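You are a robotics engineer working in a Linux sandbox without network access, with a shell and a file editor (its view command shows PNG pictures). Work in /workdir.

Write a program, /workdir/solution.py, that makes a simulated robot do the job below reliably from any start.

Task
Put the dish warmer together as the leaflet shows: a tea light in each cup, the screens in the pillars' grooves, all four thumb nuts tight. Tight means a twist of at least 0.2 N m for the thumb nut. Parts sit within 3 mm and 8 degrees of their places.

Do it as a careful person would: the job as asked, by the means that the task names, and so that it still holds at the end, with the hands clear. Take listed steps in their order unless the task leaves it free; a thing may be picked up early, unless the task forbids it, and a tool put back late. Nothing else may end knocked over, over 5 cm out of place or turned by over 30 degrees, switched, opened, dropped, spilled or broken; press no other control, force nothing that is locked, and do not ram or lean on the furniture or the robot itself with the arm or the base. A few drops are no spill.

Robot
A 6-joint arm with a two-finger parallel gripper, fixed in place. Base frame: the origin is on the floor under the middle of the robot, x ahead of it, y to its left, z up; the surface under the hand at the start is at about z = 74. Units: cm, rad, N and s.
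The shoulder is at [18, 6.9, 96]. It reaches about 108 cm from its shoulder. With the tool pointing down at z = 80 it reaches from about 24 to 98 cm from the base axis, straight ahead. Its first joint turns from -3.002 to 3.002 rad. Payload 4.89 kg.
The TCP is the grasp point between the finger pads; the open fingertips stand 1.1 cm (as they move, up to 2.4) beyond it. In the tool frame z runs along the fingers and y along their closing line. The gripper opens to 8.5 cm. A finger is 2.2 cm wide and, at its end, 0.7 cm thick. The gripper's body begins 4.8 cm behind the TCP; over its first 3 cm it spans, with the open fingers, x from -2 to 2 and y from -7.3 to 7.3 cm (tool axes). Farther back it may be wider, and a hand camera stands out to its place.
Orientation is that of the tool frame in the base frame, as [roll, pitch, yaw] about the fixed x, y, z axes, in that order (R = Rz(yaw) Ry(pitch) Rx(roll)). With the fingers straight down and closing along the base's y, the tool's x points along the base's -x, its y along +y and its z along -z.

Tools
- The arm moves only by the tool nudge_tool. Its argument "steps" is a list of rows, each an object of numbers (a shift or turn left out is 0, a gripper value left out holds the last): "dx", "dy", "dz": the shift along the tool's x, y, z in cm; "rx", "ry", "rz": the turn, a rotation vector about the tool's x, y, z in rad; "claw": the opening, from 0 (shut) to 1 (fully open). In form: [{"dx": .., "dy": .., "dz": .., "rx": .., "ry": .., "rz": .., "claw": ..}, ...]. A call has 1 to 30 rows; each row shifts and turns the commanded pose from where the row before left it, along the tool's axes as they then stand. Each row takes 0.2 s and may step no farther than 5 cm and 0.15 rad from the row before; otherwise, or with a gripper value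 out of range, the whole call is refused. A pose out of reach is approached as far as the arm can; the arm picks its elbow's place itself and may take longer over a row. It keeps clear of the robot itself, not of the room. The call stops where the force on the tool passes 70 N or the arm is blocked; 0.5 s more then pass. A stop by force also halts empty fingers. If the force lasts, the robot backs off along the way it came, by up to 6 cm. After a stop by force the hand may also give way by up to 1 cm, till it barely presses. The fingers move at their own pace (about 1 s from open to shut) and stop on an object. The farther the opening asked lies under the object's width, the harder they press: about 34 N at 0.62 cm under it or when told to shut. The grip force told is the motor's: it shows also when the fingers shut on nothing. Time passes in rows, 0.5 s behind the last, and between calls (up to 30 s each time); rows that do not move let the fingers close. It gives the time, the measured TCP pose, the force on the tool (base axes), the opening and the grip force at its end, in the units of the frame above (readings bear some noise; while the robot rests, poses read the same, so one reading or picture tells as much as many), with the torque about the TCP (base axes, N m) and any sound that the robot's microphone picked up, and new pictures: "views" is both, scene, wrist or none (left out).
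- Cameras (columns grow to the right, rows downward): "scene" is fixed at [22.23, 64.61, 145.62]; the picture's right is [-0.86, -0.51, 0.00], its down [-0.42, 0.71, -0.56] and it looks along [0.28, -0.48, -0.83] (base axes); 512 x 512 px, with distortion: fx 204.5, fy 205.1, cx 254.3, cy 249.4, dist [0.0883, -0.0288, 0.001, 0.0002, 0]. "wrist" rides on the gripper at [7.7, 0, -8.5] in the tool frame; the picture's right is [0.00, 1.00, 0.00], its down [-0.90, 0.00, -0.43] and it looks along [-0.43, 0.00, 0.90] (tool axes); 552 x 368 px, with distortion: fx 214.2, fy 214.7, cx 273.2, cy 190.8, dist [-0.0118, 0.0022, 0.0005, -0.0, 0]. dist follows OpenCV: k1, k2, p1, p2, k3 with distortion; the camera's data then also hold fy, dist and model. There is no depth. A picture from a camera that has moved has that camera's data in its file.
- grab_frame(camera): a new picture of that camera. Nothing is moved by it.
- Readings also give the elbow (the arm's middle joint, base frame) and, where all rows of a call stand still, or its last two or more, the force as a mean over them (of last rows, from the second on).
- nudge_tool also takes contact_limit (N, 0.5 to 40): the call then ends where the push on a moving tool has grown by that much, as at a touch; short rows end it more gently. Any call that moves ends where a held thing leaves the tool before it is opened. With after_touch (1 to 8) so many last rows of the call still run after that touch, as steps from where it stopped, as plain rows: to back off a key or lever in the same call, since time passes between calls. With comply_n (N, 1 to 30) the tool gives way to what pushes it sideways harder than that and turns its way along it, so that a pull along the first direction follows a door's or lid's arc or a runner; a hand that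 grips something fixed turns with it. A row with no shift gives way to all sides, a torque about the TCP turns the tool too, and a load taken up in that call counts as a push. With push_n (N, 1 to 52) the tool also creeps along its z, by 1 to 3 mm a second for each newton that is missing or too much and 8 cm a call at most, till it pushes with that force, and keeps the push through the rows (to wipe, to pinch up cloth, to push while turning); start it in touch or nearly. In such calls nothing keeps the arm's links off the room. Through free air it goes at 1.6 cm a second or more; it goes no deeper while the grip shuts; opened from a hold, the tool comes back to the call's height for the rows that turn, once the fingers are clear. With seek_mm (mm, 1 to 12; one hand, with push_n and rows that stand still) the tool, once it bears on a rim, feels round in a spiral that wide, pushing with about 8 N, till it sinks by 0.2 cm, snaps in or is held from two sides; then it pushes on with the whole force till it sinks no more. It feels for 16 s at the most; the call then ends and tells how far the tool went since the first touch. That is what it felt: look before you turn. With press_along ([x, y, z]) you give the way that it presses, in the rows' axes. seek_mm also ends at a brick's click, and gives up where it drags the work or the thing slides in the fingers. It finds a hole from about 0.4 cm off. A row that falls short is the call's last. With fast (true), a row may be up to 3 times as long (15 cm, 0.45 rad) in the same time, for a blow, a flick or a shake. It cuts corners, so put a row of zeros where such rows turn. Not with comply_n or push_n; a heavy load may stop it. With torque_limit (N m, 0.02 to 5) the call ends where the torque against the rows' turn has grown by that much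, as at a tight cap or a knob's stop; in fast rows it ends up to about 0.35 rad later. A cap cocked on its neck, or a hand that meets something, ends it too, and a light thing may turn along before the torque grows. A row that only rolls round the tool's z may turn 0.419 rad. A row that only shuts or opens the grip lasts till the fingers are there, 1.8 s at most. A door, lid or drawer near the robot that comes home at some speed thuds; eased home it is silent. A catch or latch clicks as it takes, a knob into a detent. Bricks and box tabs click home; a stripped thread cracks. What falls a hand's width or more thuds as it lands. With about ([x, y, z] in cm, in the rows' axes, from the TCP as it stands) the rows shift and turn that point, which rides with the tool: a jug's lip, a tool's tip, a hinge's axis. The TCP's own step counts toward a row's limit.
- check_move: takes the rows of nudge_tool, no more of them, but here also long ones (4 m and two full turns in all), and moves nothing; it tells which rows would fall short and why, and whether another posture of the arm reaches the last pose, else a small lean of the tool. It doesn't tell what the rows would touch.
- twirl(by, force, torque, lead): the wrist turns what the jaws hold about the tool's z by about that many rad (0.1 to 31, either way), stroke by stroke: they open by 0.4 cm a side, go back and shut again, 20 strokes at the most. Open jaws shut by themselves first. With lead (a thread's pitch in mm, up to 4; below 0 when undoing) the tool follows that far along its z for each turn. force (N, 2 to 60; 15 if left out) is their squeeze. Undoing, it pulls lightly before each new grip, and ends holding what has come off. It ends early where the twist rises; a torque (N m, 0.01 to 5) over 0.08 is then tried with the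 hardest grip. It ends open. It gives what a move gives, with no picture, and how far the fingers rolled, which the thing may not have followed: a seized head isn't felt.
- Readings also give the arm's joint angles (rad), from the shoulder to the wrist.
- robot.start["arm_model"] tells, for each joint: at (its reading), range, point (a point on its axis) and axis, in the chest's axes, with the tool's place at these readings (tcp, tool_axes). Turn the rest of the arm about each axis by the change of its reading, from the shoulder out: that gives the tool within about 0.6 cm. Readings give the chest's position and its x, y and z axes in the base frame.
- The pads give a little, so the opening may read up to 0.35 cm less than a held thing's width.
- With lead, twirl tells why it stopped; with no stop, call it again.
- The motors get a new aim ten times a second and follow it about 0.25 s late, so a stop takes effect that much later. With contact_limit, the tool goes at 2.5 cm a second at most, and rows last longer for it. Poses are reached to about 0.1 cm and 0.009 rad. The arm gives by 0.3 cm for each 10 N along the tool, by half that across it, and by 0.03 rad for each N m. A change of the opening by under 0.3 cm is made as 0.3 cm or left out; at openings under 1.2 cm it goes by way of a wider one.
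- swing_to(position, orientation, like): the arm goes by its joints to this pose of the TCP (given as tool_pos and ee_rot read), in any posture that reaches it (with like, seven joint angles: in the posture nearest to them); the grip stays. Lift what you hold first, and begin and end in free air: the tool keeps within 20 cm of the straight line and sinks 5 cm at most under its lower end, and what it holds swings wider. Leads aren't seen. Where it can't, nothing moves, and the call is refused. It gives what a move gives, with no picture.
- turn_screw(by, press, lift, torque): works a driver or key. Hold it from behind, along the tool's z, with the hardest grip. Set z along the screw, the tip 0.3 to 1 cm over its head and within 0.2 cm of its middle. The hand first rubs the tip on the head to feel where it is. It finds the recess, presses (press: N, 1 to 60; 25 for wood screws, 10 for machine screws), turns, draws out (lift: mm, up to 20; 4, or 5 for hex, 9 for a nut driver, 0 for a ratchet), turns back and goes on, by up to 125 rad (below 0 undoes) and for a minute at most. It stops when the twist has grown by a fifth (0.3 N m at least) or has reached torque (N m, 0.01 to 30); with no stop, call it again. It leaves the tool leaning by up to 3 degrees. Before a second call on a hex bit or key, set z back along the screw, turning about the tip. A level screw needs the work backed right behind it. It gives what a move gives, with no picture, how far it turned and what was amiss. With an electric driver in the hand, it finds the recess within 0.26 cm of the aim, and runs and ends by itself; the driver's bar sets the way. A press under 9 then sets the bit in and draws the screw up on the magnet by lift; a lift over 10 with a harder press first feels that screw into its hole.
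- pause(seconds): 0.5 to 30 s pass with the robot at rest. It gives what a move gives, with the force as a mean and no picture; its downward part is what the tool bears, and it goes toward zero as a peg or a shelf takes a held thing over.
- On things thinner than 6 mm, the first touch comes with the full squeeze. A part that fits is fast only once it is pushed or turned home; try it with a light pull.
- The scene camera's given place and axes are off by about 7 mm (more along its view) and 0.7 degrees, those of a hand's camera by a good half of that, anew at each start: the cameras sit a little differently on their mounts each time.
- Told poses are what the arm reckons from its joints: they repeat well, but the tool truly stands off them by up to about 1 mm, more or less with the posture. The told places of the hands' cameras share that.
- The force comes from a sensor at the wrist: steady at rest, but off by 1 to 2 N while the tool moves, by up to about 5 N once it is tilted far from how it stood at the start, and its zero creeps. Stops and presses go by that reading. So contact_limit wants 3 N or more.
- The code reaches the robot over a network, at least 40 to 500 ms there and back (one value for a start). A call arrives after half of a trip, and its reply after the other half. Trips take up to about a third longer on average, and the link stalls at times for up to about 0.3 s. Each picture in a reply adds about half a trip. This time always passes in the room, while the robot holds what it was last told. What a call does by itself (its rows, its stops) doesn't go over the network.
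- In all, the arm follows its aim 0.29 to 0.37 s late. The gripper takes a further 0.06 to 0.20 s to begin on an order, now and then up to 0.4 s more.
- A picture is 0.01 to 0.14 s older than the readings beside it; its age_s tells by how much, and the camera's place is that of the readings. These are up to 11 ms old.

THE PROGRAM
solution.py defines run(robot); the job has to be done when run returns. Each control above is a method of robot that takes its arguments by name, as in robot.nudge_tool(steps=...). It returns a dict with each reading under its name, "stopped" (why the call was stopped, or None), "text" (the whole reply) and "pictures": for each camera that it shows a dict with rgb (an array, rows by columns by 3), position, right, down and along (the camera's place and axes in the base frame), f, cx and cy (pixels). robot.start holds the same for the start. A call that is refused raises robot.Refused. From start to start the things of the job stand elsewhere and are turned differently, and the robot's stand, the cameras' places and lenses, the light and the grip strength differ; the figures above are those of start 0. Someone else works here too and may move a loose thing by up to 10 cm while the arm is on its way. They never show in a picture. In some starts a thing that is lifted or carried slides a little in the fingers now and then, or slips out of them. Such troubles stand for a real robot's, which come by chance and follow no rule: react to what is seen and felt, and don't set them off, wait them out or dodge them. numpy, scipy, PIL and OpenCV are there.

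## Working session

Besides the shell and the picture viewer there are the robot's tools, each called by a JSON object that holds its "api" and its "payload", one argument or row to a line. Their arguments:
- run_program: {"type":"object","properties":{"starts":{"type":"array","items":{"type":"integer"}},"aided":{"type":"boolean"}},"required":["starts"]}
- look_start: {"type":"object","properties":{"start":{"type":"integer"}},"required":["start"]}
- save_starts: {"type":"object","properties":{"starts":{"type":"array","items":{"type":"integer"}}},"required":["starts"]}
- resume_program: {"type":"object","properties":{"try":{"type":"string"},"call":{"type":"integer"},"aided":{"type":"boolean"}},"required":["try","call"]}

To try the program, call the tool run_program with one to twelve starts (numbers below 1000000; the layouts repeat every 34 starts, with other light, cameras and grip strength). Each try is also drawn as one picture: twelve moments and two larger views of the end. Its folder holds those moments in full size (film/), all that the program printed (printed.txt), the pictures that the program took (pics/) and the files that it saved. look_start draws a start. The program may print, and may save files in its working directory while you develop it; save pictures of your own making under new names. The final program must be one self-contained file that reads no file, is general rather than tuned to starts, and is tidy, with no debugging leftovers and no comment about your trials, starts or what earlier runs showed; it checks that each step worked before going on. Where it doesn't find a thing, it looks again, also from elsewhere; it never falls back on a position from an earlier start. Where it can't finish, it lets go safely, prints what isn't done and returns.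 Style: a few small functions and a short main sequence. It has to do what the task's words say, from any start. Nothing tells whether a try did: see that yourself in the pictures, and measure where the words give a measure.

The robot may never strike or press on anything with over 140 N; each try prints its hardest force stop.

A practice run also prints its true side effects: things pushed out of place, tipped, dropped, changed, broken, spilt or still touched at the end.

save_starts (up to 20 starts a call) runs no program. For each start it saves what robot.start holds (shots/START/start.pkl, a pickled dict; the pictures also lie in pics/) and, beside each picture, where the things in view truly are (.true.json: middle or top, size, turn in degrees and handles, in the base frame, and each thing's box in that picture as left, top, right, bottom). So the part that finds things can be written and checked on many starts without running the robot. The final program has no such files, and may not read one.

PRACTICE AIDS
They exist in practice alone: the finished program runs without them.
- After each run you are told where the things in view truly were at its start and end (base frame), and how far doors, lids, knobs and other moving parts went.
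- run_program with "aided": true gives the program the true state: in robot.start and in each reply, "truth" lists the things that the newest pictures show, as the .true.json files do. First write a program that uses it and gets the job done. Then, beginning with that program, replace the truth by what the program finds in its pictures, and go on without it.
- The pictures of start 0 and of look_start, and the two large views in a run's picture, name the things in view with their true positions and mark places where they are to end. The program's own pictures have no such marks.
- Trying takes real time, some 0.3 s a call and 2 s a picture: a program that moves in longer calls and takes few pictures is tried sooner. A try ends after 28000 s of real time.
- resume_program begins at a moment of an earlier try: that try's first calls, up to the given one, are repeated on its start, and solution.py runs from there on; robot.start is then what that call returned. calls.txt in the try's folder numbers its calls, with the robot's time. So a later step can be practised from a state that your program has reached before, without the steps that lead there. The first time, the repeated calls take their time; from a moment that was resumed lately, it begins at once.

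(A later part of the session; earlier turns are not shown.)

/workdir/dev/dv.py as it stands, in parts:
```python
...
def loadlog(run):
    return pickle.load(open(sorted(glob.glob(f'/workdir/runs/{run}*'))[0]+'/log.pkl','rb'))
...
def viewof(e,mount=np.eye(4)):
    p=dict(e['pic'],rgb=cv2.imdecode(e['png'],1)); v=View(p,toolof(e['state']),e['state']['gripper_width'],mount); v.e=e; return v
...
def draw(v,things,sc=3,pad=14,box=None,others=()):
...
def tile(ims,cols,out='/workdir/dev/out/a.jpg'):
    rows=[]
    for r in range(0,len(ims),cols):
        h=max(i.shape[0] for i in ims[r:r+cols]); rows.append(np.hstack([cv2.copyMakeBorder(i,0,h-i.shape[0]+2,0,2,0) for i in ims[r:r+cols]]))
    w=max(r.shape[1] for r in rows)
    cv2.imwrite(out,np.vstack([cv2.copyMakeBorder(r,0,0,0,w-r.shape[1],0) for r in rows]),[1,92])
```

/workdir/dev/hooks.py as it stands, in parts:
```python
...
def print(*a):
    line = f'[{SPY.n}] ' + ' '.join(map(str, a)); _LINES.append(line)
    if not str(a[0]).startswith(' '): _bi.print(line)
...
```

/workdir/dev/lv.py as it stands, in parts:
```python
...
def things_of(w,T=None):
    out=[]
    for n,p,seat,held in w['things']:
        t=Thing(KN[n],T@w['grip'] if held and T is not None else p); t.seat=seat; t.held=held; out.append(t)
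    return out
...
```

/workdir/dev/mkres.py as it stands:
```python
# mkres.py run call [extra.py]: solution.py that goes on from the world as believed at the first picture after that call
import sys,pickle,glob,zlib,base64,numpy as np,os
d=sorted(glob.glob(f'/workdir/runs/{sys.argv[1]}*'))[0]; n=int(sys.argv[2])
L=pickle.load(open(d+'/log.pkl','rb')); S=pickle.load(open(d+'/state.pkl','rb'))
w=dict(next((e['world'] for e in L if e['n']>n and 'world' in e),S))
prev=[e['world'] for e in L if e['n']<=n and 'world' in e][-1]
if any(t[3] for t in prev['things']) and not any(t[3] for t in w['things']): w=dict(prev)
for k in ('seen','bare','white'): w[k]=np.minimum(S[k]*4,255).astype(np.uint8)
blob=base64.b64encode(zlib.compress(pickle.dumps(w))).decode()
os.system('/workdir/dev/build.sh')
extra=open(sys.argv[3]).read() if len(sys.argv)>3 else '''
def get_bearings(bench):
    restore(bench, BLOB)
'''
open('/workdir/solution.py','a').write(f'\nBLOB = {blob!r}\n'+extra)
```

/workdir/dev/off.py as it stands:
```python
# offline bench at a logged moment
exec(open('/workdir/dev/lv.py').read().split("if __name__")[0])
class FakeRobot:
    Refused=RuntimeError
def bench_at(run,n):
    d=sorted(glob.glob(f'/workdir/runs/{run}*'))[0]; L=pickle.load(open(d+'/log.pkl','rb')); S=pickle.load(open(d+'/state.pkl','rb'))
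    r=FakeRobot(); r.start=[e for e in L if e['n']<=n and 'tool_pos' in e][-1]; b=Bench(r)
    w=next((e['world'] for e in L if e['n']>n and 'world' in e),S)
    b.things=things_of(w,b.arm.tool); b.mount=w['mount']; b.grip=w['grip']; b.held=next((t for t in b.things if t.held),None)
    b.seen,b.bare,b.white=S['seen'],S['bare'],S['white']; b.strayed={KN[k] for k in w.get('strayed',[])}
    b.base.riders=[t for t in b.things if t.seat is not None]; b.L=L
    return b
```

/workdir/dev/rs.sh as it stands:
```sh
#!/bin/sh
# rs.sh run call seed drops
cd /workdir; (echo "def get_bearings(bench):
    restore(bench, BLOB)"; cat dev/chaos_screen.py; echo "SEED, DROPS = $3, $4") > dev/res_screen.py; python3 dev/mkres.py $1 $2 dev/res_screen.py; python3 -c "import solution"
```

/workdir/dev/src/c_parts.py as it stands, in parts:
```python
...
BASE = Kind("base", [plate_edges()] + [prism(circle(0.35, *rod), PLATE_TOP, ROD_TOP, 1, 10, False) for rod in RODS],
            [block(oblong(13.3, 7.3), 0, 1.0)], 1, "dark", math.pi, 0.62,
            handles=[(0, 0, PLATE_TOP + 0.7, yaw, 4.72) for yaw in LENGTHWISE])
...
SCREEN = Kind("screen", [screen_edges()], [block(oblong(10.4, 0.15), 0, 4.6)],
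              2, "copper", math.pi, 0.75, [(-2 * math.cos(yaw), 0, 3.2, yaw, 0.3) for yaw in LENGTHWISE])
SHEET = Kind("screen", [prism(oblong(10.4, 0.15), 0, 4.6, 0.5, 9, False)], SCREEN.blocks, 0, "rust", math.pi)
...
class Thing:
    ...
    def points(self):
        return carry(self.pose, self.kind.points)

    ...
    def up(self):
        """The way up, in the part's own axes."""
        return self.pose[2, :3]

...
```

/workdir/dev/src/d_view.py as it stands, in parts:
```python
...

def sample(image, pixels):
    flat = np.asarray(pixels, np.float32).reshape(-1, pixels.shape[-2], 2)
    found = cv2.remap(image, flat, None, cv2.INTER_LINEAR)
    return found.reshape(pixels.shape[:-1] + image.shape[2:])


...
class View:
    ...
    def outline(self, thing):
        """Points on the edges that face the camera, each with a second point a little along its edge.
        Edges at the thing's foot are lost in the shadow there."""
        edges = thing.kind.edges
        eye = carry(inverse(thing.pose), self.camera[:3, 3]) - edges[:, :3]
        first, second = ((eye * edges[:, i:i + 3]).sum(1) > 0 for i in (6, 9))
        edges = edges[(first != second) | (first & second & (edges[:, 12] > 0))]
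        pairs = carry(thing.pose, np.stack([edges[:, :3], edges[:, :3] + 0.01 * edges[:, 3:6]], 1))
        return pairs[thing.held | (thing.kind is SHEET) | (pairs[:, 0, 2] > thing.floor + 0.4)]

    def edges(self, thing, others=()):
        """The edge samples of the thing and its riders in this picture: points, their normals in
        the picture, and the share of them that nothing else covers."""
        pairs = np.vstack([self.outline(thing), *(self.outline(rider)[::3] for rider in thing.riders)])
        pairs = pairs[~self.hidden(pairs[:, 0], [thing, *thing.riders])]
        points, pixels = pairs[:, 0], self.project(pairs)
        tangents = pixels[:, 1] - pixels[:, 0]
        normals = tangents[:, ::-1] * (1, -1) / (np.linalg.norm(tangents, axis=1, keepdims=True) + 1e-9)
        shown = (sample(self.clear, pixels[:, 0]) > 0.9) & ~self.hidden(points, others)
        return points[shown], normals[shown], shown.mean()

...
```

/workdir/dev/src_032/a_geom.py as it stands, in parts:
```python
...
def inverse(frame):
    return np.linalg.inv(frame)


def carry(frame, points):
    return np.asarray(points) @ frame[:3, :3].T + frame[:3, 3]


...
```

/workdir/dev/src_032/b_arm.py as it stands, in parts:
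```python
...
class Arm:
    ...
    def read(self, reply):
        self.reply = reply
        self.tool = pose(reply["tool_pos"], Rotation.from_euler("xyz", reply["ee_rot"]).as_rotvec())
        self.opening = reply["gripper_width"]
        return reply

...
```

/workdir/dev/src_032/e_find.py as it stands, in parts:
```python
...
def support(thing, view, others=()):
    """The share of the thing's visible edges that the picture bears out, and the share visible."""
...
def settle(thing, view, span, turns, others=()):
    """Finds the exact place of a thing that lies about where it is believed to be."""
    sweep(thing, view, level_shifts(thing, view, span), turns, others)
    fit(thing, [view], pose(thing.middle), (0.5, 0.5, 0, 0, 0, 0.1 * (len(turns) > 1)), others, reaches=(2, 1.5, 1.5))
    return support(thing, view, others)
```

{"api": "run_program", "payload": {
  "starts": [1,3,4,6,7],
  "aided": true
}}

```text
start 1: the program crashed; ended at 481 s after 230 calls; force stops 0; side effects: none; picture: runs/033_start1/film.png
truly, at the start (base frame, cm): warmer base middle [65.2, -27.0, 78.5], turned -134.0 degrees; candle cup middle [48.1, -41.5, 74.7], turned 10.0 degrees; tea light middle [61.6, -48.0, 74.9], turned 3.0 degrees; candle cup middle [71.7, -41.9, 74.7], turned 23.0 degrees; tea light middle [42.4, -57.1, 74.9], turned 70.0 degrees; candle cup middle [27.9, -40.4, 74.7], turned 51.0 degrees; tea light middle [41.4, -45.3, 74.9], turned 127.0 degrees; grooved pillar middle [49.3, -12.8, 77.1], turned 128.0 degrees; grooved pillar middle [77.7, -36.8, 77.1], turned 108.0 degrees; grooved pillar middle [60.9, -56.6, 77.1], turned -58.0 degrees; grooved pillar middle [22.6, -30.2, 77.1], turned 145.0 degrees; wind screen middle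 [83.4, -14.1, 76.9], turned -45.0 degrees; wind screen middle [79.9, -17.6, 76.9], turned -45.0 degrees; top grate middle [99.3, -11.5, 75.1], turned 139.0 degrees; thumb nut middle [56.2, -44.6, 74.7], turned 167.0 degrees; thumb nut middle [51.5, -58.8, 74.7], turned -103.0 degrees
truly, at the end (base frame, cm): warmer base middle [65.2, -27.0, 78.5], turned -134.0 degrees; candle cup middle [65.1, -27.0, 75.9], turned 77.0 degrees; tea light middle [70.0, -22.1, 76.6], turned 91.0 degrees; candle cup middle [70.0, -22.2, 75.9], turned 158.0 degrees; tea light middle [65.1, -27.0, 76.6], turned 116.0 degrees; candle cup middle [60.5, -31.8, 75.9], turned -55.0 degrees; tea light middle [60.6, -31.8, 76.6], turned 54.0 degrees; grooved pillar middle [69.0, -15.3, 78.3], turned -137.0 degrees; grooved pillar middle [53.5, -31.2, 78.3], turned 45.0 degrees; grooved pillar middle [76.9, -22.9, 78.3], turned -138.0 degrees; grooved pillar middle [61.4, -38.8, 78.3], turned 46.0 degrees; wind screen middle [83.4, -14.1, 76.9], turned -45.0 degrees; wind screen middle [78.6, -19.2, 76.0], turned -45.0 degrees; top grate middle [99.3, -11.5, 75.1], turned 139.0 degrees; thumb nut middle [56.2, -44.6, 74.7], turned 167.0 degrees; thumb nut middle [51.5, -58.8, 74.7], turned -103.0 degrees
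[225] Trouble: the held thing left the tool (test).
cpu 32 seated 10
Traceback (most recent call last):
  File "solution.py", line 1760, in run
    step[0](bench, *step[1:])
    ~~~~~~~^^^^^^^^^^^^^^^^^^
  File "solution.py", line 1662, in install
    put(bench, seat)
    ~~~^^^^^^^^^^^^^
  File "solution.py", line 1522, in put_screen
    goal = bring(bench, seat, PILLAR_HEIGHT)
  File "solution.py", line 1892, in bring
    raise Trouble('the held thing left the tool (test)')
<run_path>.Trouble: the held thing left the tool (test)

During handling of the above exception, another exception occurred:

Traceback (most recent call last):
  File "solution.py", line 1860, in run
    _run(SPY)
    ~~~~^^^^^
  File "solution.py", line 1763, in run
    recover(bench, trouble)
    ~~~~~~~^^^^^^^^^^^^^^^^
  File "solution.py", line 1748, in recover
    return look_again(bench)
  File "solution.py", line 1734, in look_again
    look_below(bench)
    ~~~~~~~~~~^^^^^^^
  File "solution.py", line 995, in look_below
    notice(bench, bench.travel(tool, FULL_OPENING))
    ~~~~~~^^^^^^^^^^^^^^^^^^^^^^^^^^^^^^^^^^^^^^^^^
  File "solution.py", line 924, in notice
    for thing in sightings(bench, view, kind, view.tool[:3, 3], 40 if bench.missing(kind) else 10, bench.things):
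                 ~~~~~~~~~^^^^^^^^^^^^^^^^^^^^^^^^^^^^^^^^^^^^^^^^^^^^^^^^^^^^^^^^^^^^^^^^^^^^^^^^^^^^^^^^^^^^^^
  File "solution.py", line 884, in sightings
    score, shown = settle(thing, view, 1.5 if kind.large else 1.0, rest.turns, others)
                   ~~~~~~^^^^^^^^^^^^^^^^^^^^^^^^^^^^^^^^^^^^^^^^^^^^^^^^^^^^^^^^^^^^^
  File "solution.py", line 725, in settle
    sweep(thing, view, level_shifts(thing, view, span), turns, others)
    ~~~~~^^^^^^^^^^^^^^^^^^^^^^^^^^^^^^^^^^^^^^^^^^^^^^^^^^^^^^^^^^^^^
  File "solution.py", line 654, in sweep
    points, normals, _ = view.edges(thing, others)
                         ~~~~~~~~~~^^^^^^^^^^^^^^^
  File "solution.py", line 548, in edges
    shown = (sample(self.clear, pixels[:, 0]) > 0.9) & ~self.hidden(points, others)
             ~~~~~~^^^^^^^^^^^^^^^^^^^^^^^^^^
  File "solution.py", line 458, in sample
    flat = np.asarray(pixels, np.float32).reshape(-1, pixels.shape[-2], 2)
ValueError: cannot reshape array of size 0 into shape (0,2)

start 3: the program crashed; ended at 771 s after 303 calls; force stops 0; side effects: none; picture: runs/033_start3/film.png
truly, at the start (base frame, cm): warmer base middle [73.7, -30.2, 78.5], turned 40.0 degrees; candle cup middle [47.8, -68.5, 74.7], turned -19.0 degrees; tea light middle [52.2, -30.3, 74.9], turned -126.0 degrees; candle cup middle [32.1, -59.3, 74.7], turned -48.0 degrees; tea light middle [63.0, -48.9, 74.9], turned 46.0 degrees; candle cup middle [39.6, -41.3, 74.7], turned 62.0 degrees; tea light middle [64.1, -62.8, 74.9], turned 33.0 degrees; grooved pillar middle [89.3, -32.6, 77.1], turned -12.0 degrees; grooved pillar middle [45.5, -58.1, 77.1], turned 94.0 degrees; grooved pillar middle [36.7, -33.5, 77.1], turned -157.0 degrees; grooved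 pillar middle [83.0, -44.5, 77.1], turned 104.0 degrees; wind screen middle [94.0, -17.7, 76.9], turned -45.0 degrees; wind screen middle [90.5, -21.2, 76.9], turned -45.0 degrees; top grate middle [111.3, -1.5, 75.1], turned 127.0 degrees; thumb nut middle [61.5, -55.6, 74.7], turned -39.0 degrees; thumb nut middle [66.7, -71.1, 74.7], turned 101.0 degrees
truly, at the end (base frame, cm): warmer base middle [73.7, -30.2, 78.5], turned 40.0 degrees; candle cup middle [78.9, -25.8, 75.9], turned 125.0 degrees; tea light middle [68.6, -34.6, 76.6], turned 156.0 degrees; candle cup middle [73.6, -30.1, 75.9], turned 51.0 degrees; tea light middle [73.6, -30.1, 76.6], turned 84.0 degrees; candle cup middle [68.6, -34.5, 75.9], turned -48.0 degrees; tea light middle [78.8, -25.8, 76.6], turned 86.0 degrees; grooved pillar middle [68.6, -41.5, 78.3], turned 39.0 degrees; grooved pillar middle [85.7, -27.2, 78.3], turned -141.0 degrees; grooved pillar middle [78.7, -18.9, 78.3], turned -140.0 degrees; grooved pillar middle [61.6, -33.1, 78.3], turned 40.0 degrees; wind screen middle [93.8, -17.4, 76.9], turned -46.0 degrees; wind screen middle [77.2, -34.3, 77.5], turned 40.0 degrees; top grate middle [111.3, -1.5, 75.1], turned 127.0 degrees; thumb nut middle [71.0, -58.2, 74.7], turned 167.0 degrees; leaflet middle [95.7, -57.5, 87.3], turned -137.0 degrees
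[298] Trouble: the held thing left the tool (test).
cpu 96 seated 11
Traceback (most recent call last):
  File "solution.py", line 1760, in run
    step[0](bench, *step[1:])
    ~~~~~~~^^^^^^^^^^^^^^^^^^
  File "solution.py", line 1662, in install
    put(bench, seat)
    ~~~^^^^^^^^^^^^^
  File "solution.py", line 1522, in put_screen
    goal = bring(bench, seat, PILLAR_HEIGHT)
  File "solution.py", line 1892, in bring
    raise Trouble('the held thing left the tool (test)')
<run_path>.Trouble: the held thing left the tool (test)

During handling of the above exception, another exception occurred:

Traceback (most recent call last):
  File "solution.py", line 1860, in run
    _run(SPY)
    ~~~~^^^^^
  File "solution.py", line 1763, in run
    recover(bench, trouble)
    ~~~~~~~^^^^^^^^^^^^^^^^
  File "solution.py", line 1748, in recover
    return look_again(bench)
  File "solution.py", line 1734, in look_again
    look_below(bench)
    ~~~~~~~~~~^^^^^^^
  File "solution.py", line 995, in look_below
    notice(bench, bench.travel(tool, FULL_OPENING))
    ~~~~~~^^^^^^^^^^^^^^^^^^^^^^^^^^^^^^^^^^^^^^^^^
  File "solution.py", line 924, in notice
    for thing in sightings(bench, view, kind, view.tool[:3, 3], 40 if bench.missing(kind) else 10, bench.things):
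                 ~~~~~~~~~^^^^^^^^^^^^^^^^^^^^^^^^^^^^^^^^^^^^^^^^^^^^^^^^^^^^^^^^^^^^^^^^^^^^^^^^^^^^^^^^^^^^^^
  File "solution.py", line 884, in sightings
    score, shown = settle(thing, view, 1.5 if kind.large else 1.0, rest.turns, others)
                   ~~~~~~^^^^^^^^^^^^^^^^^^^^^^^^^^^^^^^^^^^^^^^^^^^^^^^^^^^^^^^^^^^^^
  File "solution.py", line 725, in settle
    sweep(thing, view, level_shifts(thing, view, span), turns, others)
    ~~~~~^^^^^^^^^^^^^^^^^^^^^^^^^^^^^^^^^^^^^^^^^^^^^^^^^^^^^^^^^^^^^
  File "solution.py", line 654, in sweep
    points, normals, _ = view.edges(thing, others)
                         ~~~~~~~~~~^^^^^^^^^^^^^^^
  File "solution.py", line 548, in edges
    shown = (sample(self.clear, pixels[:, 0]) > 0.9) & ~self.hidden(points, others)
             ~~~~~~^^^^^^^^^^^^^^^^^^^^^^^^^^
  File "solution.py", line 458, in sample
    flat = np.asarray(pixels, np.float32).reshape(-1, pixels.shape[-2], 2)
ValueError: cannot reshape array of size 0 into shape (0,2)

start 4: the program crashed; ended at 559 s after 251 calls; force stops 0; side effects: none; picture: runs/033_start4/film.png
truly, at the start (base frame, cm): warmer base middle [78.9, -34.9, 78.5], turned 48.0 degrees; candle cup middle [67.1, -53.3, 74.7], turned 18.0 degrees; tea light middle [85.7, -47.7, 74.9], turned -139.0 degrees; candle cup middle [47.2, -29.0, 74.7], turned -20.0 degrees; tea light middle [57.1, -67.0, 74.9], turned -157.0 degrees; candle cup middle [72.3, -65.4, 74.7], turned -77.0 degrees; tea light middle [55.2, -49.3, 74.9], turned -120.0 degrees; grooved pillar middle [53.9, -39.9, 77.1], turned -170.0 degrees; grooved pillar middle [63.1, -23.6, 77.1], turned -146.0 degrees; grooved pillar middle [61.3, -58.9, 77.1], turned -125.0 degrees;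 grooved pillar middle [50.9, -53.1, 77.1], turned 9.0 degrees; wind screen middle [94.0, -17.7, 76.9], turned -45.0 degrees; wind screen middle [90.5, -21.2, 76.9], turned -45.0 degrees; top grate middle [111.6, -6.3, 75.1], turned -160.0 degrees; thumb nut middle [61.1, -30.2, 74.7], turned -149.0 degrees; thumb nut middle [52.7, -63.2, 74.7], turned -155.0 degrees
truly, at the end (base frame, cm): warmer base middle [78.2, -34.5, 78.5], turned 49.0 degrees; candle cup middle [78.1, -34.5, 75.9], turned 109.0 degrees; tea light middle [82.7, -29.6, 76.7], turned 3.0 degrees; candle cup middle [73.7, -39.6, 75.9], turned -107.0 degrees; tea light middle [78.1, -34.4, 76.6], turned -109.0 degrees; candle cup middle [82.7, -29.5, 76.0], turned 3.0 degrees; tea light middle [73.7, -39.7, 76.6], turned -159.0 degrees; grooved pillar middle [89.6, -29.8, 78.3], turned -131.0 degrees; grooved pillar middle [81.3, -22.3, 78.3], turned -162.0 degrees; grooved pillar middle [75.0, -46.5, 78.3], turned 48.0 degrees; grooved pillar middle [66.7, -39.2, 78.3], turned 49.0 degrees; wind screen middle [94.2, -17.5, 76.9], turned -45.0 degrees; wind screen middle [86.0, -24.2, 77.2], turned 18.0 degrees; top grate middle [111.6, -6.3, 75.1], turned -160.0 degrees; thumb nut middle [61.1, -30.2, 74.7], turned -149.0 degrees; thumb nut middle [51.0, -35.4, 74.7], turned -123.0 degrees
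[246] Trouble: the held thing left the tool (test).
cpu 43 seated 10
Traceback (most recent call last):
  File "solution.py", line 1760, in run
    step[0](bench, *step[1:])
    ~~~~~~~^^^^^^^^^^^^^^^^^^
  File "solution.py", line 1662, in install
    put(bench, seat)
    ~~~^^^^^^^^^^^^^
  File "solution.py", line 1522, in put_screen
    goal = bring(bench, seat, PILLAR_HEIGHT)
  File "solution.py", line 1892, in bring
    raise Trouble('the held thing left the tool (test)')
<run_path>.Trouble: the held thing left the tool (test)

During handling of the above exception, another exception occurred:

Traceback (most recent call last):
  File "solution.py", line 1860, in run
    _run(SPY)
    ~~~~^^^^^
  File "solution.py", line 1763, in run
    recover(bench, trouble)
    ~~~~~~~^^^^^^^^^^^^^^^^
  File "solution.py", line 1748, in recover
    return look_again(bench)
  File "solution.py", line 1734, in look_again
    look_below(bench)
    ~~~~~~~~~~^^^^^^^
  File "solution.py", line 995, in look_below
    notice(bench, bench.travel(tool, FULL_OPENING))
    ~~~~~~^^^^^^^^^^^^^^^^^^^^^^^^^^^^^^^^^^^^^^^^^
  File "solution.py", line 924, in notice
    for thing in sightings(bench, view, kind, view.tool[:3, 3], 40 if bench.missing(kind) else 10, bench.things):
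                 ~~~~~~~~~^^^^^^^^^^^^^^^^^^^^^^^^^^^^^^^^^^^^^^^^^^^^^^^^^^^^^^^^^^^^^^^^^^^^^^^^^^^^^^^^^^^^^^
  File "solution.py", line 884, in sightings
    score, shown = settle(thing, view, 1.5 if kind.large else 1.0, rest.turns, others)
                   ~~~~~~^^^^^^^^^^^^^^^^^^^^^^^^^^^^^^^^^^^^^^^^^^^^^^^^^^^^^^^^^^^^^
  File "solution.py", line 725, in settle
    sweep(thing, view, level_shifts(thing, view, span), turns, others)
    ~~~~~^^^^^^^^^^^^^^^^^^^^^^^^^^^^^^^^^^^^^^^^^^^^^^^^^^^^^^^^^^^^^
  File "solution.py", line 654, in sweep
    points, normals, _ = view.edges(thing, others)
                         ~~~~~~~~~~^^^^^^^^^^^^^^^
  File "solution.py", line 548, in edges
    shown = (sample(self.clear, pixels[:, 0]) > 0.9) & ~self.hidden(points, others)
             ~~~~~~^^^^^^^^^^^^^^^^^^^^^^^^^^
  File "solution.py", line 458, in sample
    flat = np.asarray(pixels, np.float32).reshape(-1, pixels.shape[-2], 2)
ValueError: cannot reshape array of size 0 into shape (0,2)

start 6: the program crashed; ended at 666 s after 281 calls; force stops 0; side effects: none; picture: runs/033_start6/film.png
truly, at the start (base frame, cm): warmer base middle [70.6, -30.3, 78.5], turned -134.0 degrees; candle cup middle [60.2, -19.4, 74.7], turned -129.0 degrees; tea light middle [88.3, -30.9, 74.9], turned -30.0 degrees; candle cup middle [48.1, -51.4, 74.7], turned -146.0 degrees; tea light middle [31.3, -35.7, 74.9], turned 65.0 degrees; candle cup middle [44.2, -39.4, 74.7], turned -47.0 degrees; tea light middle [56.7, -46.6, 74.9], turned -173.0 degrees; grooved pillar middle [62.2, -57.2, 77.1], turned 94.0 degrees; grooved pillar middle [75.0, -46.3, 77.1], turned 105.0 degrees; grooved pillar middle [53.8, -22.9, 77.1], turned 76.0 degrees; grooved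 pillar middle [39.8, -52.8, 77.1], turned -126.0 degrees; wind screen middle [90.5, -14.1, 76.9], turned -45.0 degrees; wind screen middle [87.0, -17.6, 76.9], turned -45.0 degrees; top grate middle [107.7, -6.7, 75.1], turned 43.0 degrees; thumb nut middle [68.3, -14.5, 74.7], turned -32.0 degrees; thumb nut middle [57.7, -70.5, 74.7], turned -38.0 degrees
truly, at the end (base frame, cm): warmer base middle [70.6, -30.3, 78.5], turned -134.0 degrees; candle cup middle [70.6, -30.3, 75.9], turned -113.0 degrees; tea light middle [75.4, -25.4, 76.6], turned 61.0 degrees; candle cup middle [75.3, -25.4, 75.9], turned -56.0 degrees; tea light middle [65.9, -35.1, 76.6], turned 4.0 degrees; candle cup middle [65.8, -35.2, 75.9], turned -166.0 degrees; tea light middle [70.6, -30.4, 76.6], turned -128.0 degrees; grooved pillar middle [58.9, -34.5, 78.3], turned 46.0 degrees; grooved pillar middle [66.8, -42.2, 78.3], turned 47.0 degrees; grooved pillar middle [74.3, -18.5, 78.3], turned -134.0 degrees; grooved pillar middle [82.2, -26.1, 78.3], turned -134.0 degrees; wind screen middle [88.9, -15.6, 76.1], turned -45.0 degrees; wind screen middle [74.6, -34.1, 77.5], turned 46.0 degrees; top grate middle [107.7, -6.7, 75.1], turned 43.0 degrees; thumb nut middle [68.3, -14.5, 74.7], turned -32.0 degrees; thumb nut middle [57.7, -70.5, 74.7], turned -38.0 degrees
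[276] Trouble: the held thing left the tool (test).
cpu 62 seated 11
Traceback (most recent call last):
  File "solution.py", line 1760, in run
    step[0](bench, *step[1:])
    ~~~~~~~^^^^^^^^^^^^^^^^^^
  File "solution.py", line 1662, in install
    put(bench, seat)
    ~~~^^^^^^^^^^^^^
  File "solution.py", line 1522, in put_screen
    goal = bring(bench, seat, PILLAR_HEIGHT)
  File "solution.py", line 1892, in bring
    raise Trouble('the held thing left the tool (test)')
<run_path>.Trouble: the held thing left the tool (test)

During handling of the above exception, another exception occurred:

Traceback (most recent call last):
  File "solution.py", line 1860, in run
    _run(SPY)
    ~~~~^^^^^
  File "solution.py", line 1763, in run
    recover(bench, trouble)
    ~~~~~~~^^^^^^^^^^^^^^^^
  File "solution.py", line 1748, in recover
    return look_again(bench)
  File "solution.py", line 1734, in look_again
    look_below(bench)
    ~~~~~~~~~~^^^^^^^
  File "solution.py", line 995, in look_below
    notice(bench, bench.travel(tool, FULL_OPENING))
    ~~~~~~^^^^^^^^^^^^^^^^^^^^^^^^^^^^^^^^^^^^^^^^^
  File "solution.py", line 924, in notice
    for thing in sightings(bench, view, kind, view.tool[:3, 3], 40 if bench.missing(kind) else 10, bench.things):
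                 ~~~~~~~~~^^^^^^^^^^^^^^^^^^^^^^^^^^^^^^^^^^^^^^^^^^^^^^^^^^^^^^^^^^^^^^^^^^^^^^^^^^^^^^^^^^^^^^
  File "solution.py", line 884, in sightings
    score, shown = settle(thing, view, 1.5 if kind.large else 1.0, rest.turns, others)
                   ~~~~~~^^^^^^^^^^^^^^^^^^^^^^^^^^^^^^^^^^^^^^^^^^^^^^^^^^^^^^^^^^^^^
  File "solution.py", line 725, in settle
    sweep(thing, view, level_shifts(thing, view, span), turns, others)
    ~~~~~^^^^^^^^^^^^^^^^^^^^^^^^^^^^^^^^^^^^^^^^^^^^^^^^^^^^^^^^^^^^^
  File "solution.py", line 654, in sweep
    points, normals, _ = view.edges(thing, others)
                         ~~~~~~~~~~^^^^^^^^^^^^^^^
  File "solution.py", line 548, in edges
    shown = (sample(self.clear, pixels[:, 0]) > 0.9) & ~self.hidden(points, others)
             ~~~~~~^^^^^^^^^^^^^^^^^^^^^^^^^^
  File "solution.py", line 458, in sample
    flat = np.asarray(pixels, np.float32).reshape(-1, pixels.shape[-2], 2)
ValueError: cannot reshape array of size 0 into shape (0,2)

start 7: the program ran to its end; ended at 786 s after 350 calls; force stops 0; side effects: none; picture: runs/033_start7/film.png
truly, at the start (base frame, cm): warmer base middle [73.6, -34.8, 78.5], turned -136.0 degrees; candle cup middle [55.8, -76.8, 74.7], turned -111.0 degrees; tea light middle [66.3, -58.5, 74.9], turned 133.0 degrees; candle cup middle [52.4, -33.7, 74.7], turned -79.0 degrees; tea light middle [55.3, -46.5, 74.9], turned 0.0 degrees; candle cup middle [37.4, -40.0, 74.7], turned -114.0 degrees; tea light middle [45.6, -59.1, 74.9], turned -135.0 degrees; grooved pillar middle [93.0, -37.7, 77.1], turned -139.0 degrees; grooved pillar middle [62.7, -50.5, 77.1], turned -25.0 degrees; grooved pillar middle [53.1, -55.8, 77.1], turned -152.0 degrees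; grooved pillar middle [80.1, -52.3, 77.1], turned -31.0 degrees; wind screen middle [90.5, -21.2, 76.9], turned -45.0 degrees; wind screen middle [87.0, -24.7, 76.9], turned -45.0 degrees; top grate middle [106.1, -9.8, 75.1], turned 157.0 degrees; thumb nut middle [76.3, -57.1, 74.7], turned -179.0 degrees; thumb nut middle [66.7, -67.2, 74.7], turned 75.0 degrees
truly, at the end (base frame, cm): warmer base middle [73.6, -34.8, 78.5], turned -136.0 degrees; candle cup middle [78.5, -30.2, 75.9], turned 38.0 degrees; tea light middle [78.4, -30.2, 76.6], turned -92.0 degrees; candle cup middle [73.6, -34.8, 75.9], turned -20.0 degrees; tea light middle [68.8, -39.6, 76.6], turned -74.0 degrees; candle cup middle [68.7, -39.6, 75.9], turned 140.0 degrees; tea light middle [73.5, -34.8, 76.6], turned -60.0 degrees; grooved pillar middle [69.5, -46.6, 78.3], turned 44.0 degrees; grooved pillar middle [85.5, -31.1, 78.3], turned -136.0 degrees; grooved pillar middle [77.8, -23.2, 78.3], turned -136.0 degrees; grooved pillar middle [61.9, -38.6, 78.3], turned 44.0 degrees; wind screen middle [69.8, -30.9, 77.5], turned 44.0 degrees; wind screen middle [77.5, -38.8, 77.5], turned 44.0 degrees; top grate middle [106.1, -9.8, 75.1], turned 157.0 degrees; thumb nut middle [76.3, -57.1, 74.7], turned -179.0 degrees; thumb nut middle [66.7, -67.2, 74.7], turned 75.0 degrees
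[160] fetch pillar [ 93.  -37.8  77.1] up [0. 0. 1.]
[196] drop from [16.6  0.1 16.3]
[199] fell [([21.6, -1.8, 2.9], 0, -89), ([16.6, -1.8, 2.9], 0, -89)]
[199] Trouble: the held thing left the tool (test).
[214] measured (array([16.65, -1.8 ,  2.71]), array([0., 0., 1.]))
[220] GOT [([21.6, -1.8, 2.9], 0, -89), ([16.6, -1.8, 5.9], 0, -89)]
[221] drop from [16.6  0.2 15.4]
[224] fell [([21.6, -1.8, 2.9], 0, -89), ([16.6, -1.7, 2.9], 0, -89)]
[224] Trouble: the held thing left the tool (test).
[239] measured (array([16.6 , -1.66,  2.81]), array([0., 0., 1.]))
[269] drop from [21.7  0.2  9.2]
[272] fell [([21.7, -1.7, 2.9], 0, -89), ([0.0, -5.4, 3.5], 0, 0)]
[272] Trouble: the held thing left the tool (test).
[286] measured (array([21.64, -1.78,  2.53]), array([0., 0., 1.]))
[292] GOT [([21.7, -1.7, 5.9], 0, -89), ([0.0, -5.4, 3.5], 0, 0)]
[293] drop from [21.7 -0.3 16.5]
[296] fell [([21.6, -1.6, 2.9], 1, -89), ([0.0, -5.4, 3.5], 0, 0)]
[296] Trouble: the held thing left the tool (test).
[310] measured (array([21.57, -1.71,  2.52]), array([0., 0., 1.]))
[350] Not in place: 1 x grate, 4 x thumb nut
cpu 83 seated 12
```

```bash
cd /workdir; cat > /tmp/e3.py <<'EOF'
import sys; sys.path.insert(0,'dev'); from ed import *
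sub('d','''(thing.kind is SHEET)''','''(thing.kind is SHEET or thing.kind is SCREEN and thing.fallen)''')
sub('d','''def sample(image, pixels):
''','''def sample(image, pixels):
    if not pixels.size:
        return np.zeros(pixels.shape[:-1] + image.shape[2:])
''')
sub('d','return points[shown], normals[shown], shown.mean()','return points[shown], normals[shown], shown.sum() / max(len(shown), 1)')
EOF
python3 /tmp/e3.py; sed -i 's/    restore(bench, BLOB)"; cat/    restore(bench, BLOB); look_again(bench)"; cat/' dev/rs.sh; dev/rs.sh 033_start1 230 0 0; grep -h "fell\|drop" runs/033_start[1346]/lines.txt; python3 - <<'EOF'
import glob,cv2,numpy as np
ims=[cv2.imread(sorted(glob.glob(f'/workdir/runs/033_start{s}/pics/*wrist*.png'))[-1]) for s in (1,3,4,6)]
cv2.imwrite('/workdir/dev/out/a.jpg',np.vstack([np.hstack(ims[:2]),np.hstack(ims[2:])]))
EOF
```

```text
[222] drop from [17.1 -1.7 17.9]
[225] fell [([21.9, -3.9, 2.9], 0, 89), ([14.9, -4.1, 2.0], 107, 89)]
[221] drop from [18.4 -1.9 13.3]
[224] fell [([23.5, -3.7, 2.9], 0, -85), ([18.6, -3.9, 2.9], 0, -85)]
[247] drop from [18.5 -1.8 16.6]
[250] fell [([23.6, -3.6, 2.9], 0, -85), ([18.7, -4.1, 2.9], 0, -85)]
[295] drop from [23.5 -1.3  9.2]
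[298] fell [([23.6, -3.2, 2.9], 0, -86), ([0.0, -5.6, 3.5], 0, 0)]
[217] drop from [18.3  1.5 17.5]
[220] fell [([23.1, -0.8, 2.9], 0, 86), ([18.2, -0.3, 2.9], 0, 86)]
[243] drop from [10.  -1.3 18.4]
[246] fell [([23.4, -0.8, 2.9], 8, 86), ([12.9, 1.0, 3.2], 77, -31)]
[204] drop from [20.5 -1.1 16.6]
[207] fell [([25.5, -3.1, 2.9], 0, 89), ([20.5, -2.9, 2.9], 0, 89)]
[229] drop from [20.5 -1.8 17.4]
[232] fell [([25.5, -3.1, 2.9], 0, 89), ([20.4, -2.9, 2.9], 0, 89)]
[273] drop from [25.8 -1.2  9.2]
[276] fell [([23.3, -3.0, 2.1], 90, 89), ([0.0, -5.5, 3.5], 0, 0)]
```

View /workdir/dev/out/a.jpg

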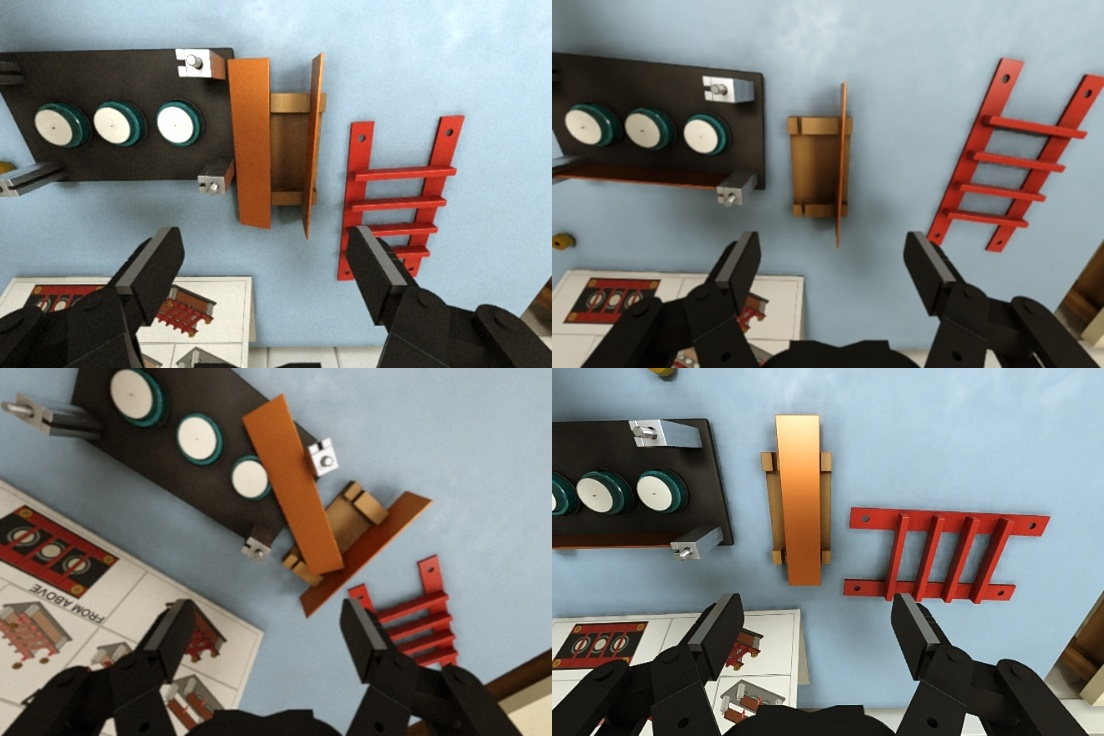

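{"api": "resume_program", "payload": {
  "try": "033_start1",
  "call": 230,
  "aided": true
}}

```text
start 1: the program ran to its end; ended at 864 s after 150 calls; force stops 0; side effects: none; picture: runs/034_start1/film.png
truly, at the start (base frame, cm): warmer base middle [65.2, -27.0, 78.5], turned -134.0 degrees; candle cup middle [48.1, -41.5, 74.7], turned 10.0 degrees; tea light middle [61.6, -48.0, 74.9], turned 3.0 degrees; candle cup middle [71.7, -41.9, 74.7], turned 23.0 degrees; tea light middle [42.4, -57.1, 74.9], turned 70.0 degrees; candle cup middle [27.9, -40.4, 74.7], turned 51.0 degrees; tea light middle [41.4, -45.3, 74.9], turned 127.0 degrees; grooved pillar middle [49.3, -12.8, 77.1], turned 128.0 degrees; grooved pillar middle [77.7, -36.8, 77.1], turned 108.0 degrees; grooved pillar middle [60.9, -56.6, 77.1], turned -58.0 degrees; grooved pillar middle [22.6, -30.2, 77.1], turned 145.0 degrees; wind screen middle [83.4, -14.1, 76.9], turned -45.0 degrees; wind screen middle [79.9, -17.6, 76.9], turned -45.0 degrees; top grate middle [99.3, -11.5, 75.1], turned 139.0 degrees; thumb nut middle [56.2, -44.6, 74.7], turned 167.0 degrees; thumb nut middle [51.5, -58.8, 74.7], turned -103.0 degrees
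truly, at the end (base frame, cm): 
[11] measured (array([14.97, -4.08,  2.08]), array([-0.  ,  0.94,  0.35]))
[14] measured (array([14.96, -4.07,  2.06]), array([-0.01,  0.94,  0.34]))
[15] laid False [([21.9, -4.0, 2.9], 0, 89), ([14.9, -4.1, 2.0], 107, 89)]
[16] Trouble: the screen is not where it was seen.
[29] measured (array([14.96, -4.04,  2.17]), array([-0.  ,  0.94,  0.35]))
[32] measured (array([15.22, -2.02,  3.94]), array([0.  , 0.82, 0.57]))
[32] scoop
[37] Trouble: the screen does not show in the fingers.
[54] measured (array([14.97, -4.07,  2.07]), array([-0.  ,  0.94,  0.35]))
[55] laid False [([21.7, -4.0, 2.9], 8, 89), ([14.9, -4.1, 2.0], 107, 89)]
[91] Trouble: the screen sticks 2.2 cm over its seat.
[106] measured (array([14.94, -4.03,  2.08]), array([-0.  ,  0.94,  0.35]))
[107] laid False [([21.9, -4.1, 2.9], 0, 89), ([14.9, -4.1, 2.0], 107, 89)]
[129] measured (array([14.97, -4.06,  2.06]), array([-0.  ,  0.94,  0.35]))
[129] scoop
[150] Not in place: 1 x grate, 4 x thumb nut
cpu 91 seated 12
```

```bash
cd /workdir; python3 dev/lv.py 034 4 0.75 15-16 30-37 84-91 129-134; sed -n '/^\[6[0-9]\]/,/^\[92\]/p' runs/034_start1/lines.txt | cut -c1-150
```

```text
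[62]     base [0.02 0.  ] -0.0011 [0.87 0.64]
[63]     base [-0. -0.] 0.0 [0.77 0.58]
[66]     lower screen -2.2 -> 0.0 True [-0.7, 0.4, 0.7] [-0.09, -0.08, -0.02]
[67]     screen [-0.07 -0.    0.  ] [0.    0.    0.003] [0.96 0.35] at [-2.12  0.02  5.62]
[72]     lower screen 5.5 -> 5.52 False [-0.6, -0.8, 1.0] [0.17, -0.15, -0.01]
[75]     lower screen -2.2 -> -0.04 True [-0.4, -0.5, 0.9] [-0.04, -0.01, 0.01]
[76]     screen [-0.01 -0.01 -0.  ] [ 0.    -0.    -0.001] [0.75 0.38] at [-2.13  0.    5.58]
[79]     lower screen 5.5 -> 5.56 False [-1.4, 0.0, 2.2] [0.1, -0.29, 0.0]
[82]     lower screen -2.2 -> -0.06 True [-0.8, 0.2, 0.5] [-0.02, -0.19, -0.02]
[83]     screen [0.03 0.01 0.  ] [-0.    -0.     0.002] [0.74 0.36] at [-2.1   0.01  5.52]
[86]     lower screen 5.5 -> 5.58 False [-0.1, -0.3, 1.3] [0.11, -0.18, -0.03]
[87]     lower screen -0.5 -> 2.3 True [-0.2, -0.3, 0.6] [0.0, -0.04, 0.02]
[88]     lower screen -0.5 -> 2.3 True [-0.8, -0.1, 0.8] [-0.06, -0.01, 0.0]
[89]     lower screen -0.5 -> 2.22 True [-0.4, 0.1, -0.1] [-0.03, -0.05, -0.01]
[90]     lower screen -0.5 -> 2.19 True [-0.3, 0.3, 1.0] [-0.06, 0.03, 0.01]
[91]     lower screen -0.5 -> 2.19 True [-0.5, -0.2, 1.3] [0.06, -0.03, 0.0]
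[91] Trouble: the screen sticks 2.2 cm over its seat.
[99]     base [-0.01 -0.03] 0.0017 [0.78 0.94]
[106] measured (array([14.94, -4.03,  2.08]), array([-0.  ,  0.94,  0.35]))
[107] laid False [([21.9, -4.1, 2.9], 0, 89), ([14.9, -4.1, 2.0], 107, 89)]
[111]     screen [0.01 0.07 0.  ] [0.    0.    0.004] [0.85 0.36] at [-1.99  0.07  5.66]
[114]     base [0.   0.03] -0.0014 [0.88 0.64]
[115]     base [-0.   -0.01] -0.0003 [0.79 0.58]
[118]     lower screen -2.2 -> -0.0 True [-0.3, 0.0, 0.5] [0.0, -0.08, -0.01]
[119]     screen [-0.05 -0.02  0.  ] [-0.    -0.    -0.008] [0.89 0.37] at [-2.04  0.04  5.65]
[122]     lower screen 5.5 -> 5.47 False [-0.4, 0.1, 0.2] [-0.01, -0.04, 0.01]
[123]     lower screen -0.5 -> -0.02 True [-0.4, -0.3, 0.9] [0.03, -0.08, 0.03]
[126]     base [0.   0.01] 0.0009 [0.75 0.68]
[126]   seat screen True [0.   0.06 0.  ] [ 0.     0.    -0.002] 0.86
[129] measured (array([14.97, -4.06,  2.06]), array([-0.  ,  0.94,  0.35]))
[129] scoop
[134]     screen [-0.01  0.07 -0.  ] [-0.     0.     0.001] [0.46 0.36] at [-2.01  0.07  5.54]
[137]     base [-0.04 -0.02] -0.0005 [0.8  0.68]
[138]     base [ 0.01 -0.  ] 0.0002 [0.68 0.56]
[141]     lower screen -2.2 -> 0.17 True [-0.1, -0.2, 1.1] [0.03, -0.02, -0.01]
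[142]     screen [ 0.09  0.02 -0.  ] [ 0.    -0.     0.001] [0.49 0.36] at [-1.92  0.09  5.71]
[145]     lower screen 5.5 -> 5.49 False [0.0, 0.2, -0.1] [-0.02, -0.02, -0.02]
[146]     lower screen -0.5 -> -0.01 True [-0.4, -0.2, 0.1] [0.03, -0.08, 0.0]
[150]     base [0.03 0.02] -0.0012 [0.67 0.7 ]
[150]   seat screen True [ 0.   -0.02  0.  ] [0.    0.    0.005] 0.79
[150] Not in place: 1 x grate, 4 x thumb nut
```

View /workdir/dev/out/a.jpg

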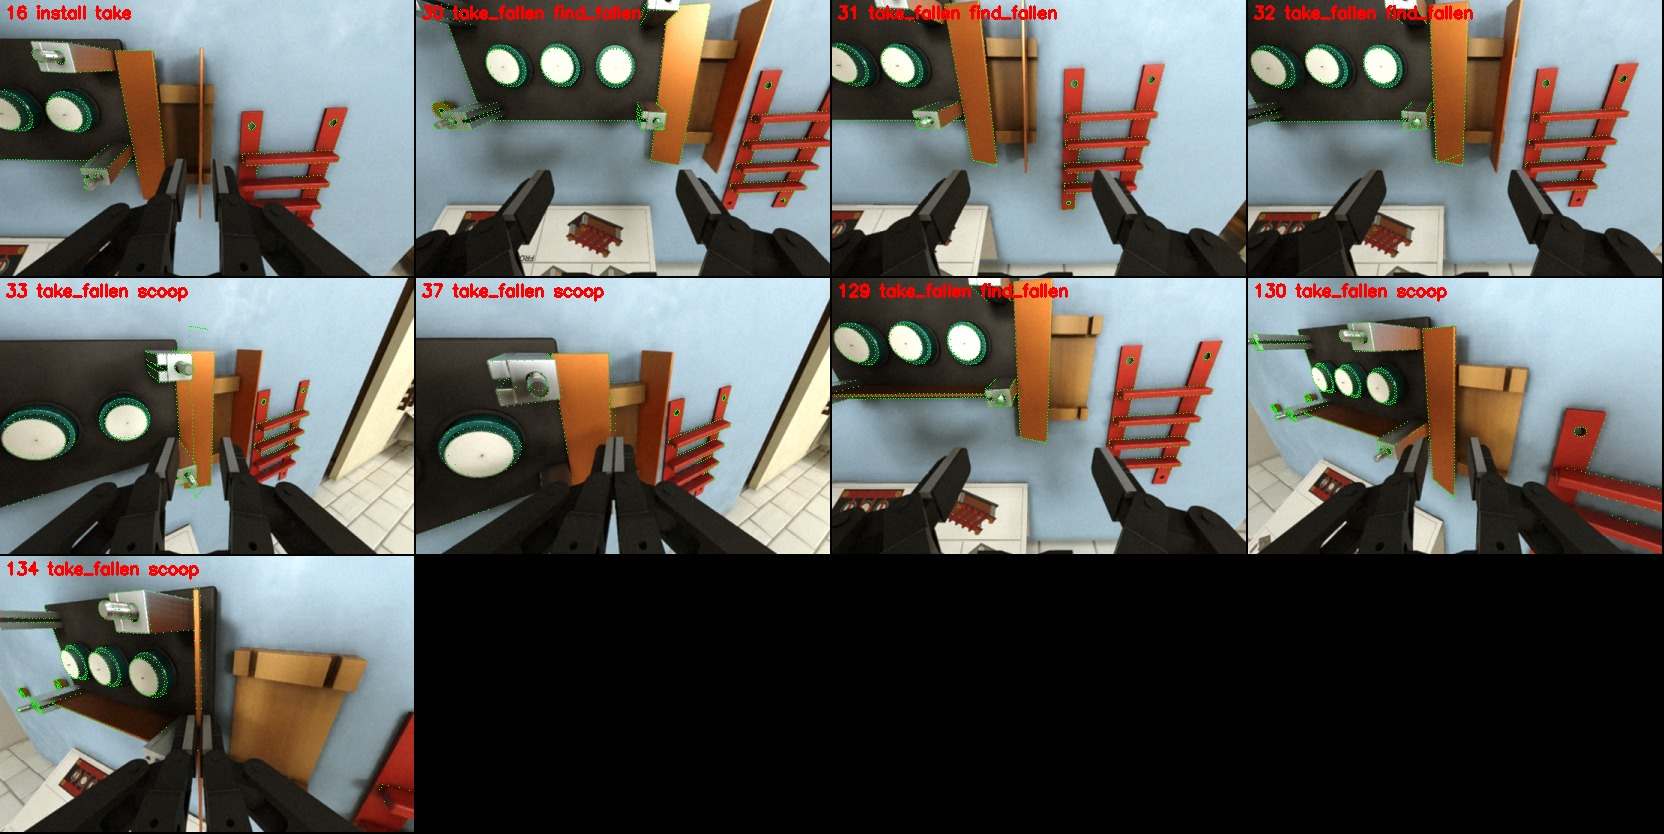

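```bash
cd /workdir; cat > dev/k34.py <<'EOF'
exec(open('/workdir/dev/off.py').read())
L=loadlog('034')
for e in L:
    if 'world' in e and e['n']<=17:
        T=things_of(e['world']); b=[t for t in T if t.kind is BASE]
        print(e['n'],e['stack'][-3:],[(carry(inverse(b[0].pose),t.middle).round(2),t.up.round(2)) for t in T if t.kind is SCREEN])
e=[e for e in L if e['n']==16][0]; T=things_of(e['world']); v=viewof(e,e['world']['mount'])
s=[t for t in T if t.kind is SCREEN and not t.fallen][0]; O=[t for t in T if t is not s]
a=draw(v,[s],2,40,others=O); print(support(s,v,O)); print(settle(s,v,2,(0,-0.04,0.04),O)); tile([a,draw(v,[s],2,40,others=O)],2)
EOF
python3 dev/k34.py
```

```text
1 ['get_bearings', 'look_again', 'look_below'] [(array([21.91, -4.09,  2.9 ]), array([0., 0., 1.]))]
2 ['get_bearings', 'look_again'] [(array([21.91, -4.09,  2.9 ]), array([0., 0., 1.]))]
3 ['get_bearings', 'look_again', 'check_pillars'] [(array([21.92, -4.12,  2.9 ]), array([0., 0., 1.]))]
4 ['get_bearings', 'look_again', 'check_pillars'] [(array([21.92, -4.12,  2.9 ]), array([0., 0., 1.]))]
5 ['get_bearings', 'look_again', 'check_pillars'] [(array([21.92, -4.12,  2.9 ]), array([0., 0., 1.]))]
6 ['get_bearings', 'look_again', 'check_pillars'] [(array([21.92, -4.12,  2.9 ]), array([0., 0., 1.]))]
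7 ['install', 'fell_into_seat'] [(array([21.92, -4.12,  2.9 ]), array([0., 0., 1.]))]
8 ['install', 'fell_into_seat'] [(array([21.92, -4.12,  2.9 ]), array([0., 0., 1.]))]
9 ['fell_into_seat', 'find_fallen', 'find_fallen'] [(array([21.92, -4.12,  2.9 ]), array([0., 0., 1.]))]
10 ['fell_into_seat', 'find_fallen', 'find_fallen'] [(array([21.92, -4.12,  2.9 ]), array([0., 0., 1.]))]
11 ['fell_into_seat', 'find_fallen', 'find_fallen'] [(array([21.92, -4.12,  2.9 ]), array([0., 0., 1.]))]
12 ['take_fallen', 'find_fallen', 'find_fallen'] [(array([21.92, -4.12,  2.9 ]), array([0., 0., 1.]))]
13 ['take_fallen', 'find_fallen', 'find_fallen'] [(array([21.92, -4.12,  2.9 ]), array([0., 0., 1.]))]
14 ['take_fallen', 'find_fallen', 'find_fallen'] [(array([21.92, -4.12,  2.9 ]), array([0., 0., 1.]))]
16 ['install', 'take_one', 'take'] [(array([21.92, -4.12,  2.9 ]), array([0., 0., 1.])), (array([14.96, -4.07,  2.06]), array([-0.01,  0.94,  0.34]))]
(np.float64(0.46894042301132444), np.float64(1.0))
(np.float64(0.47580451769967963), np.float64(1.0))
```

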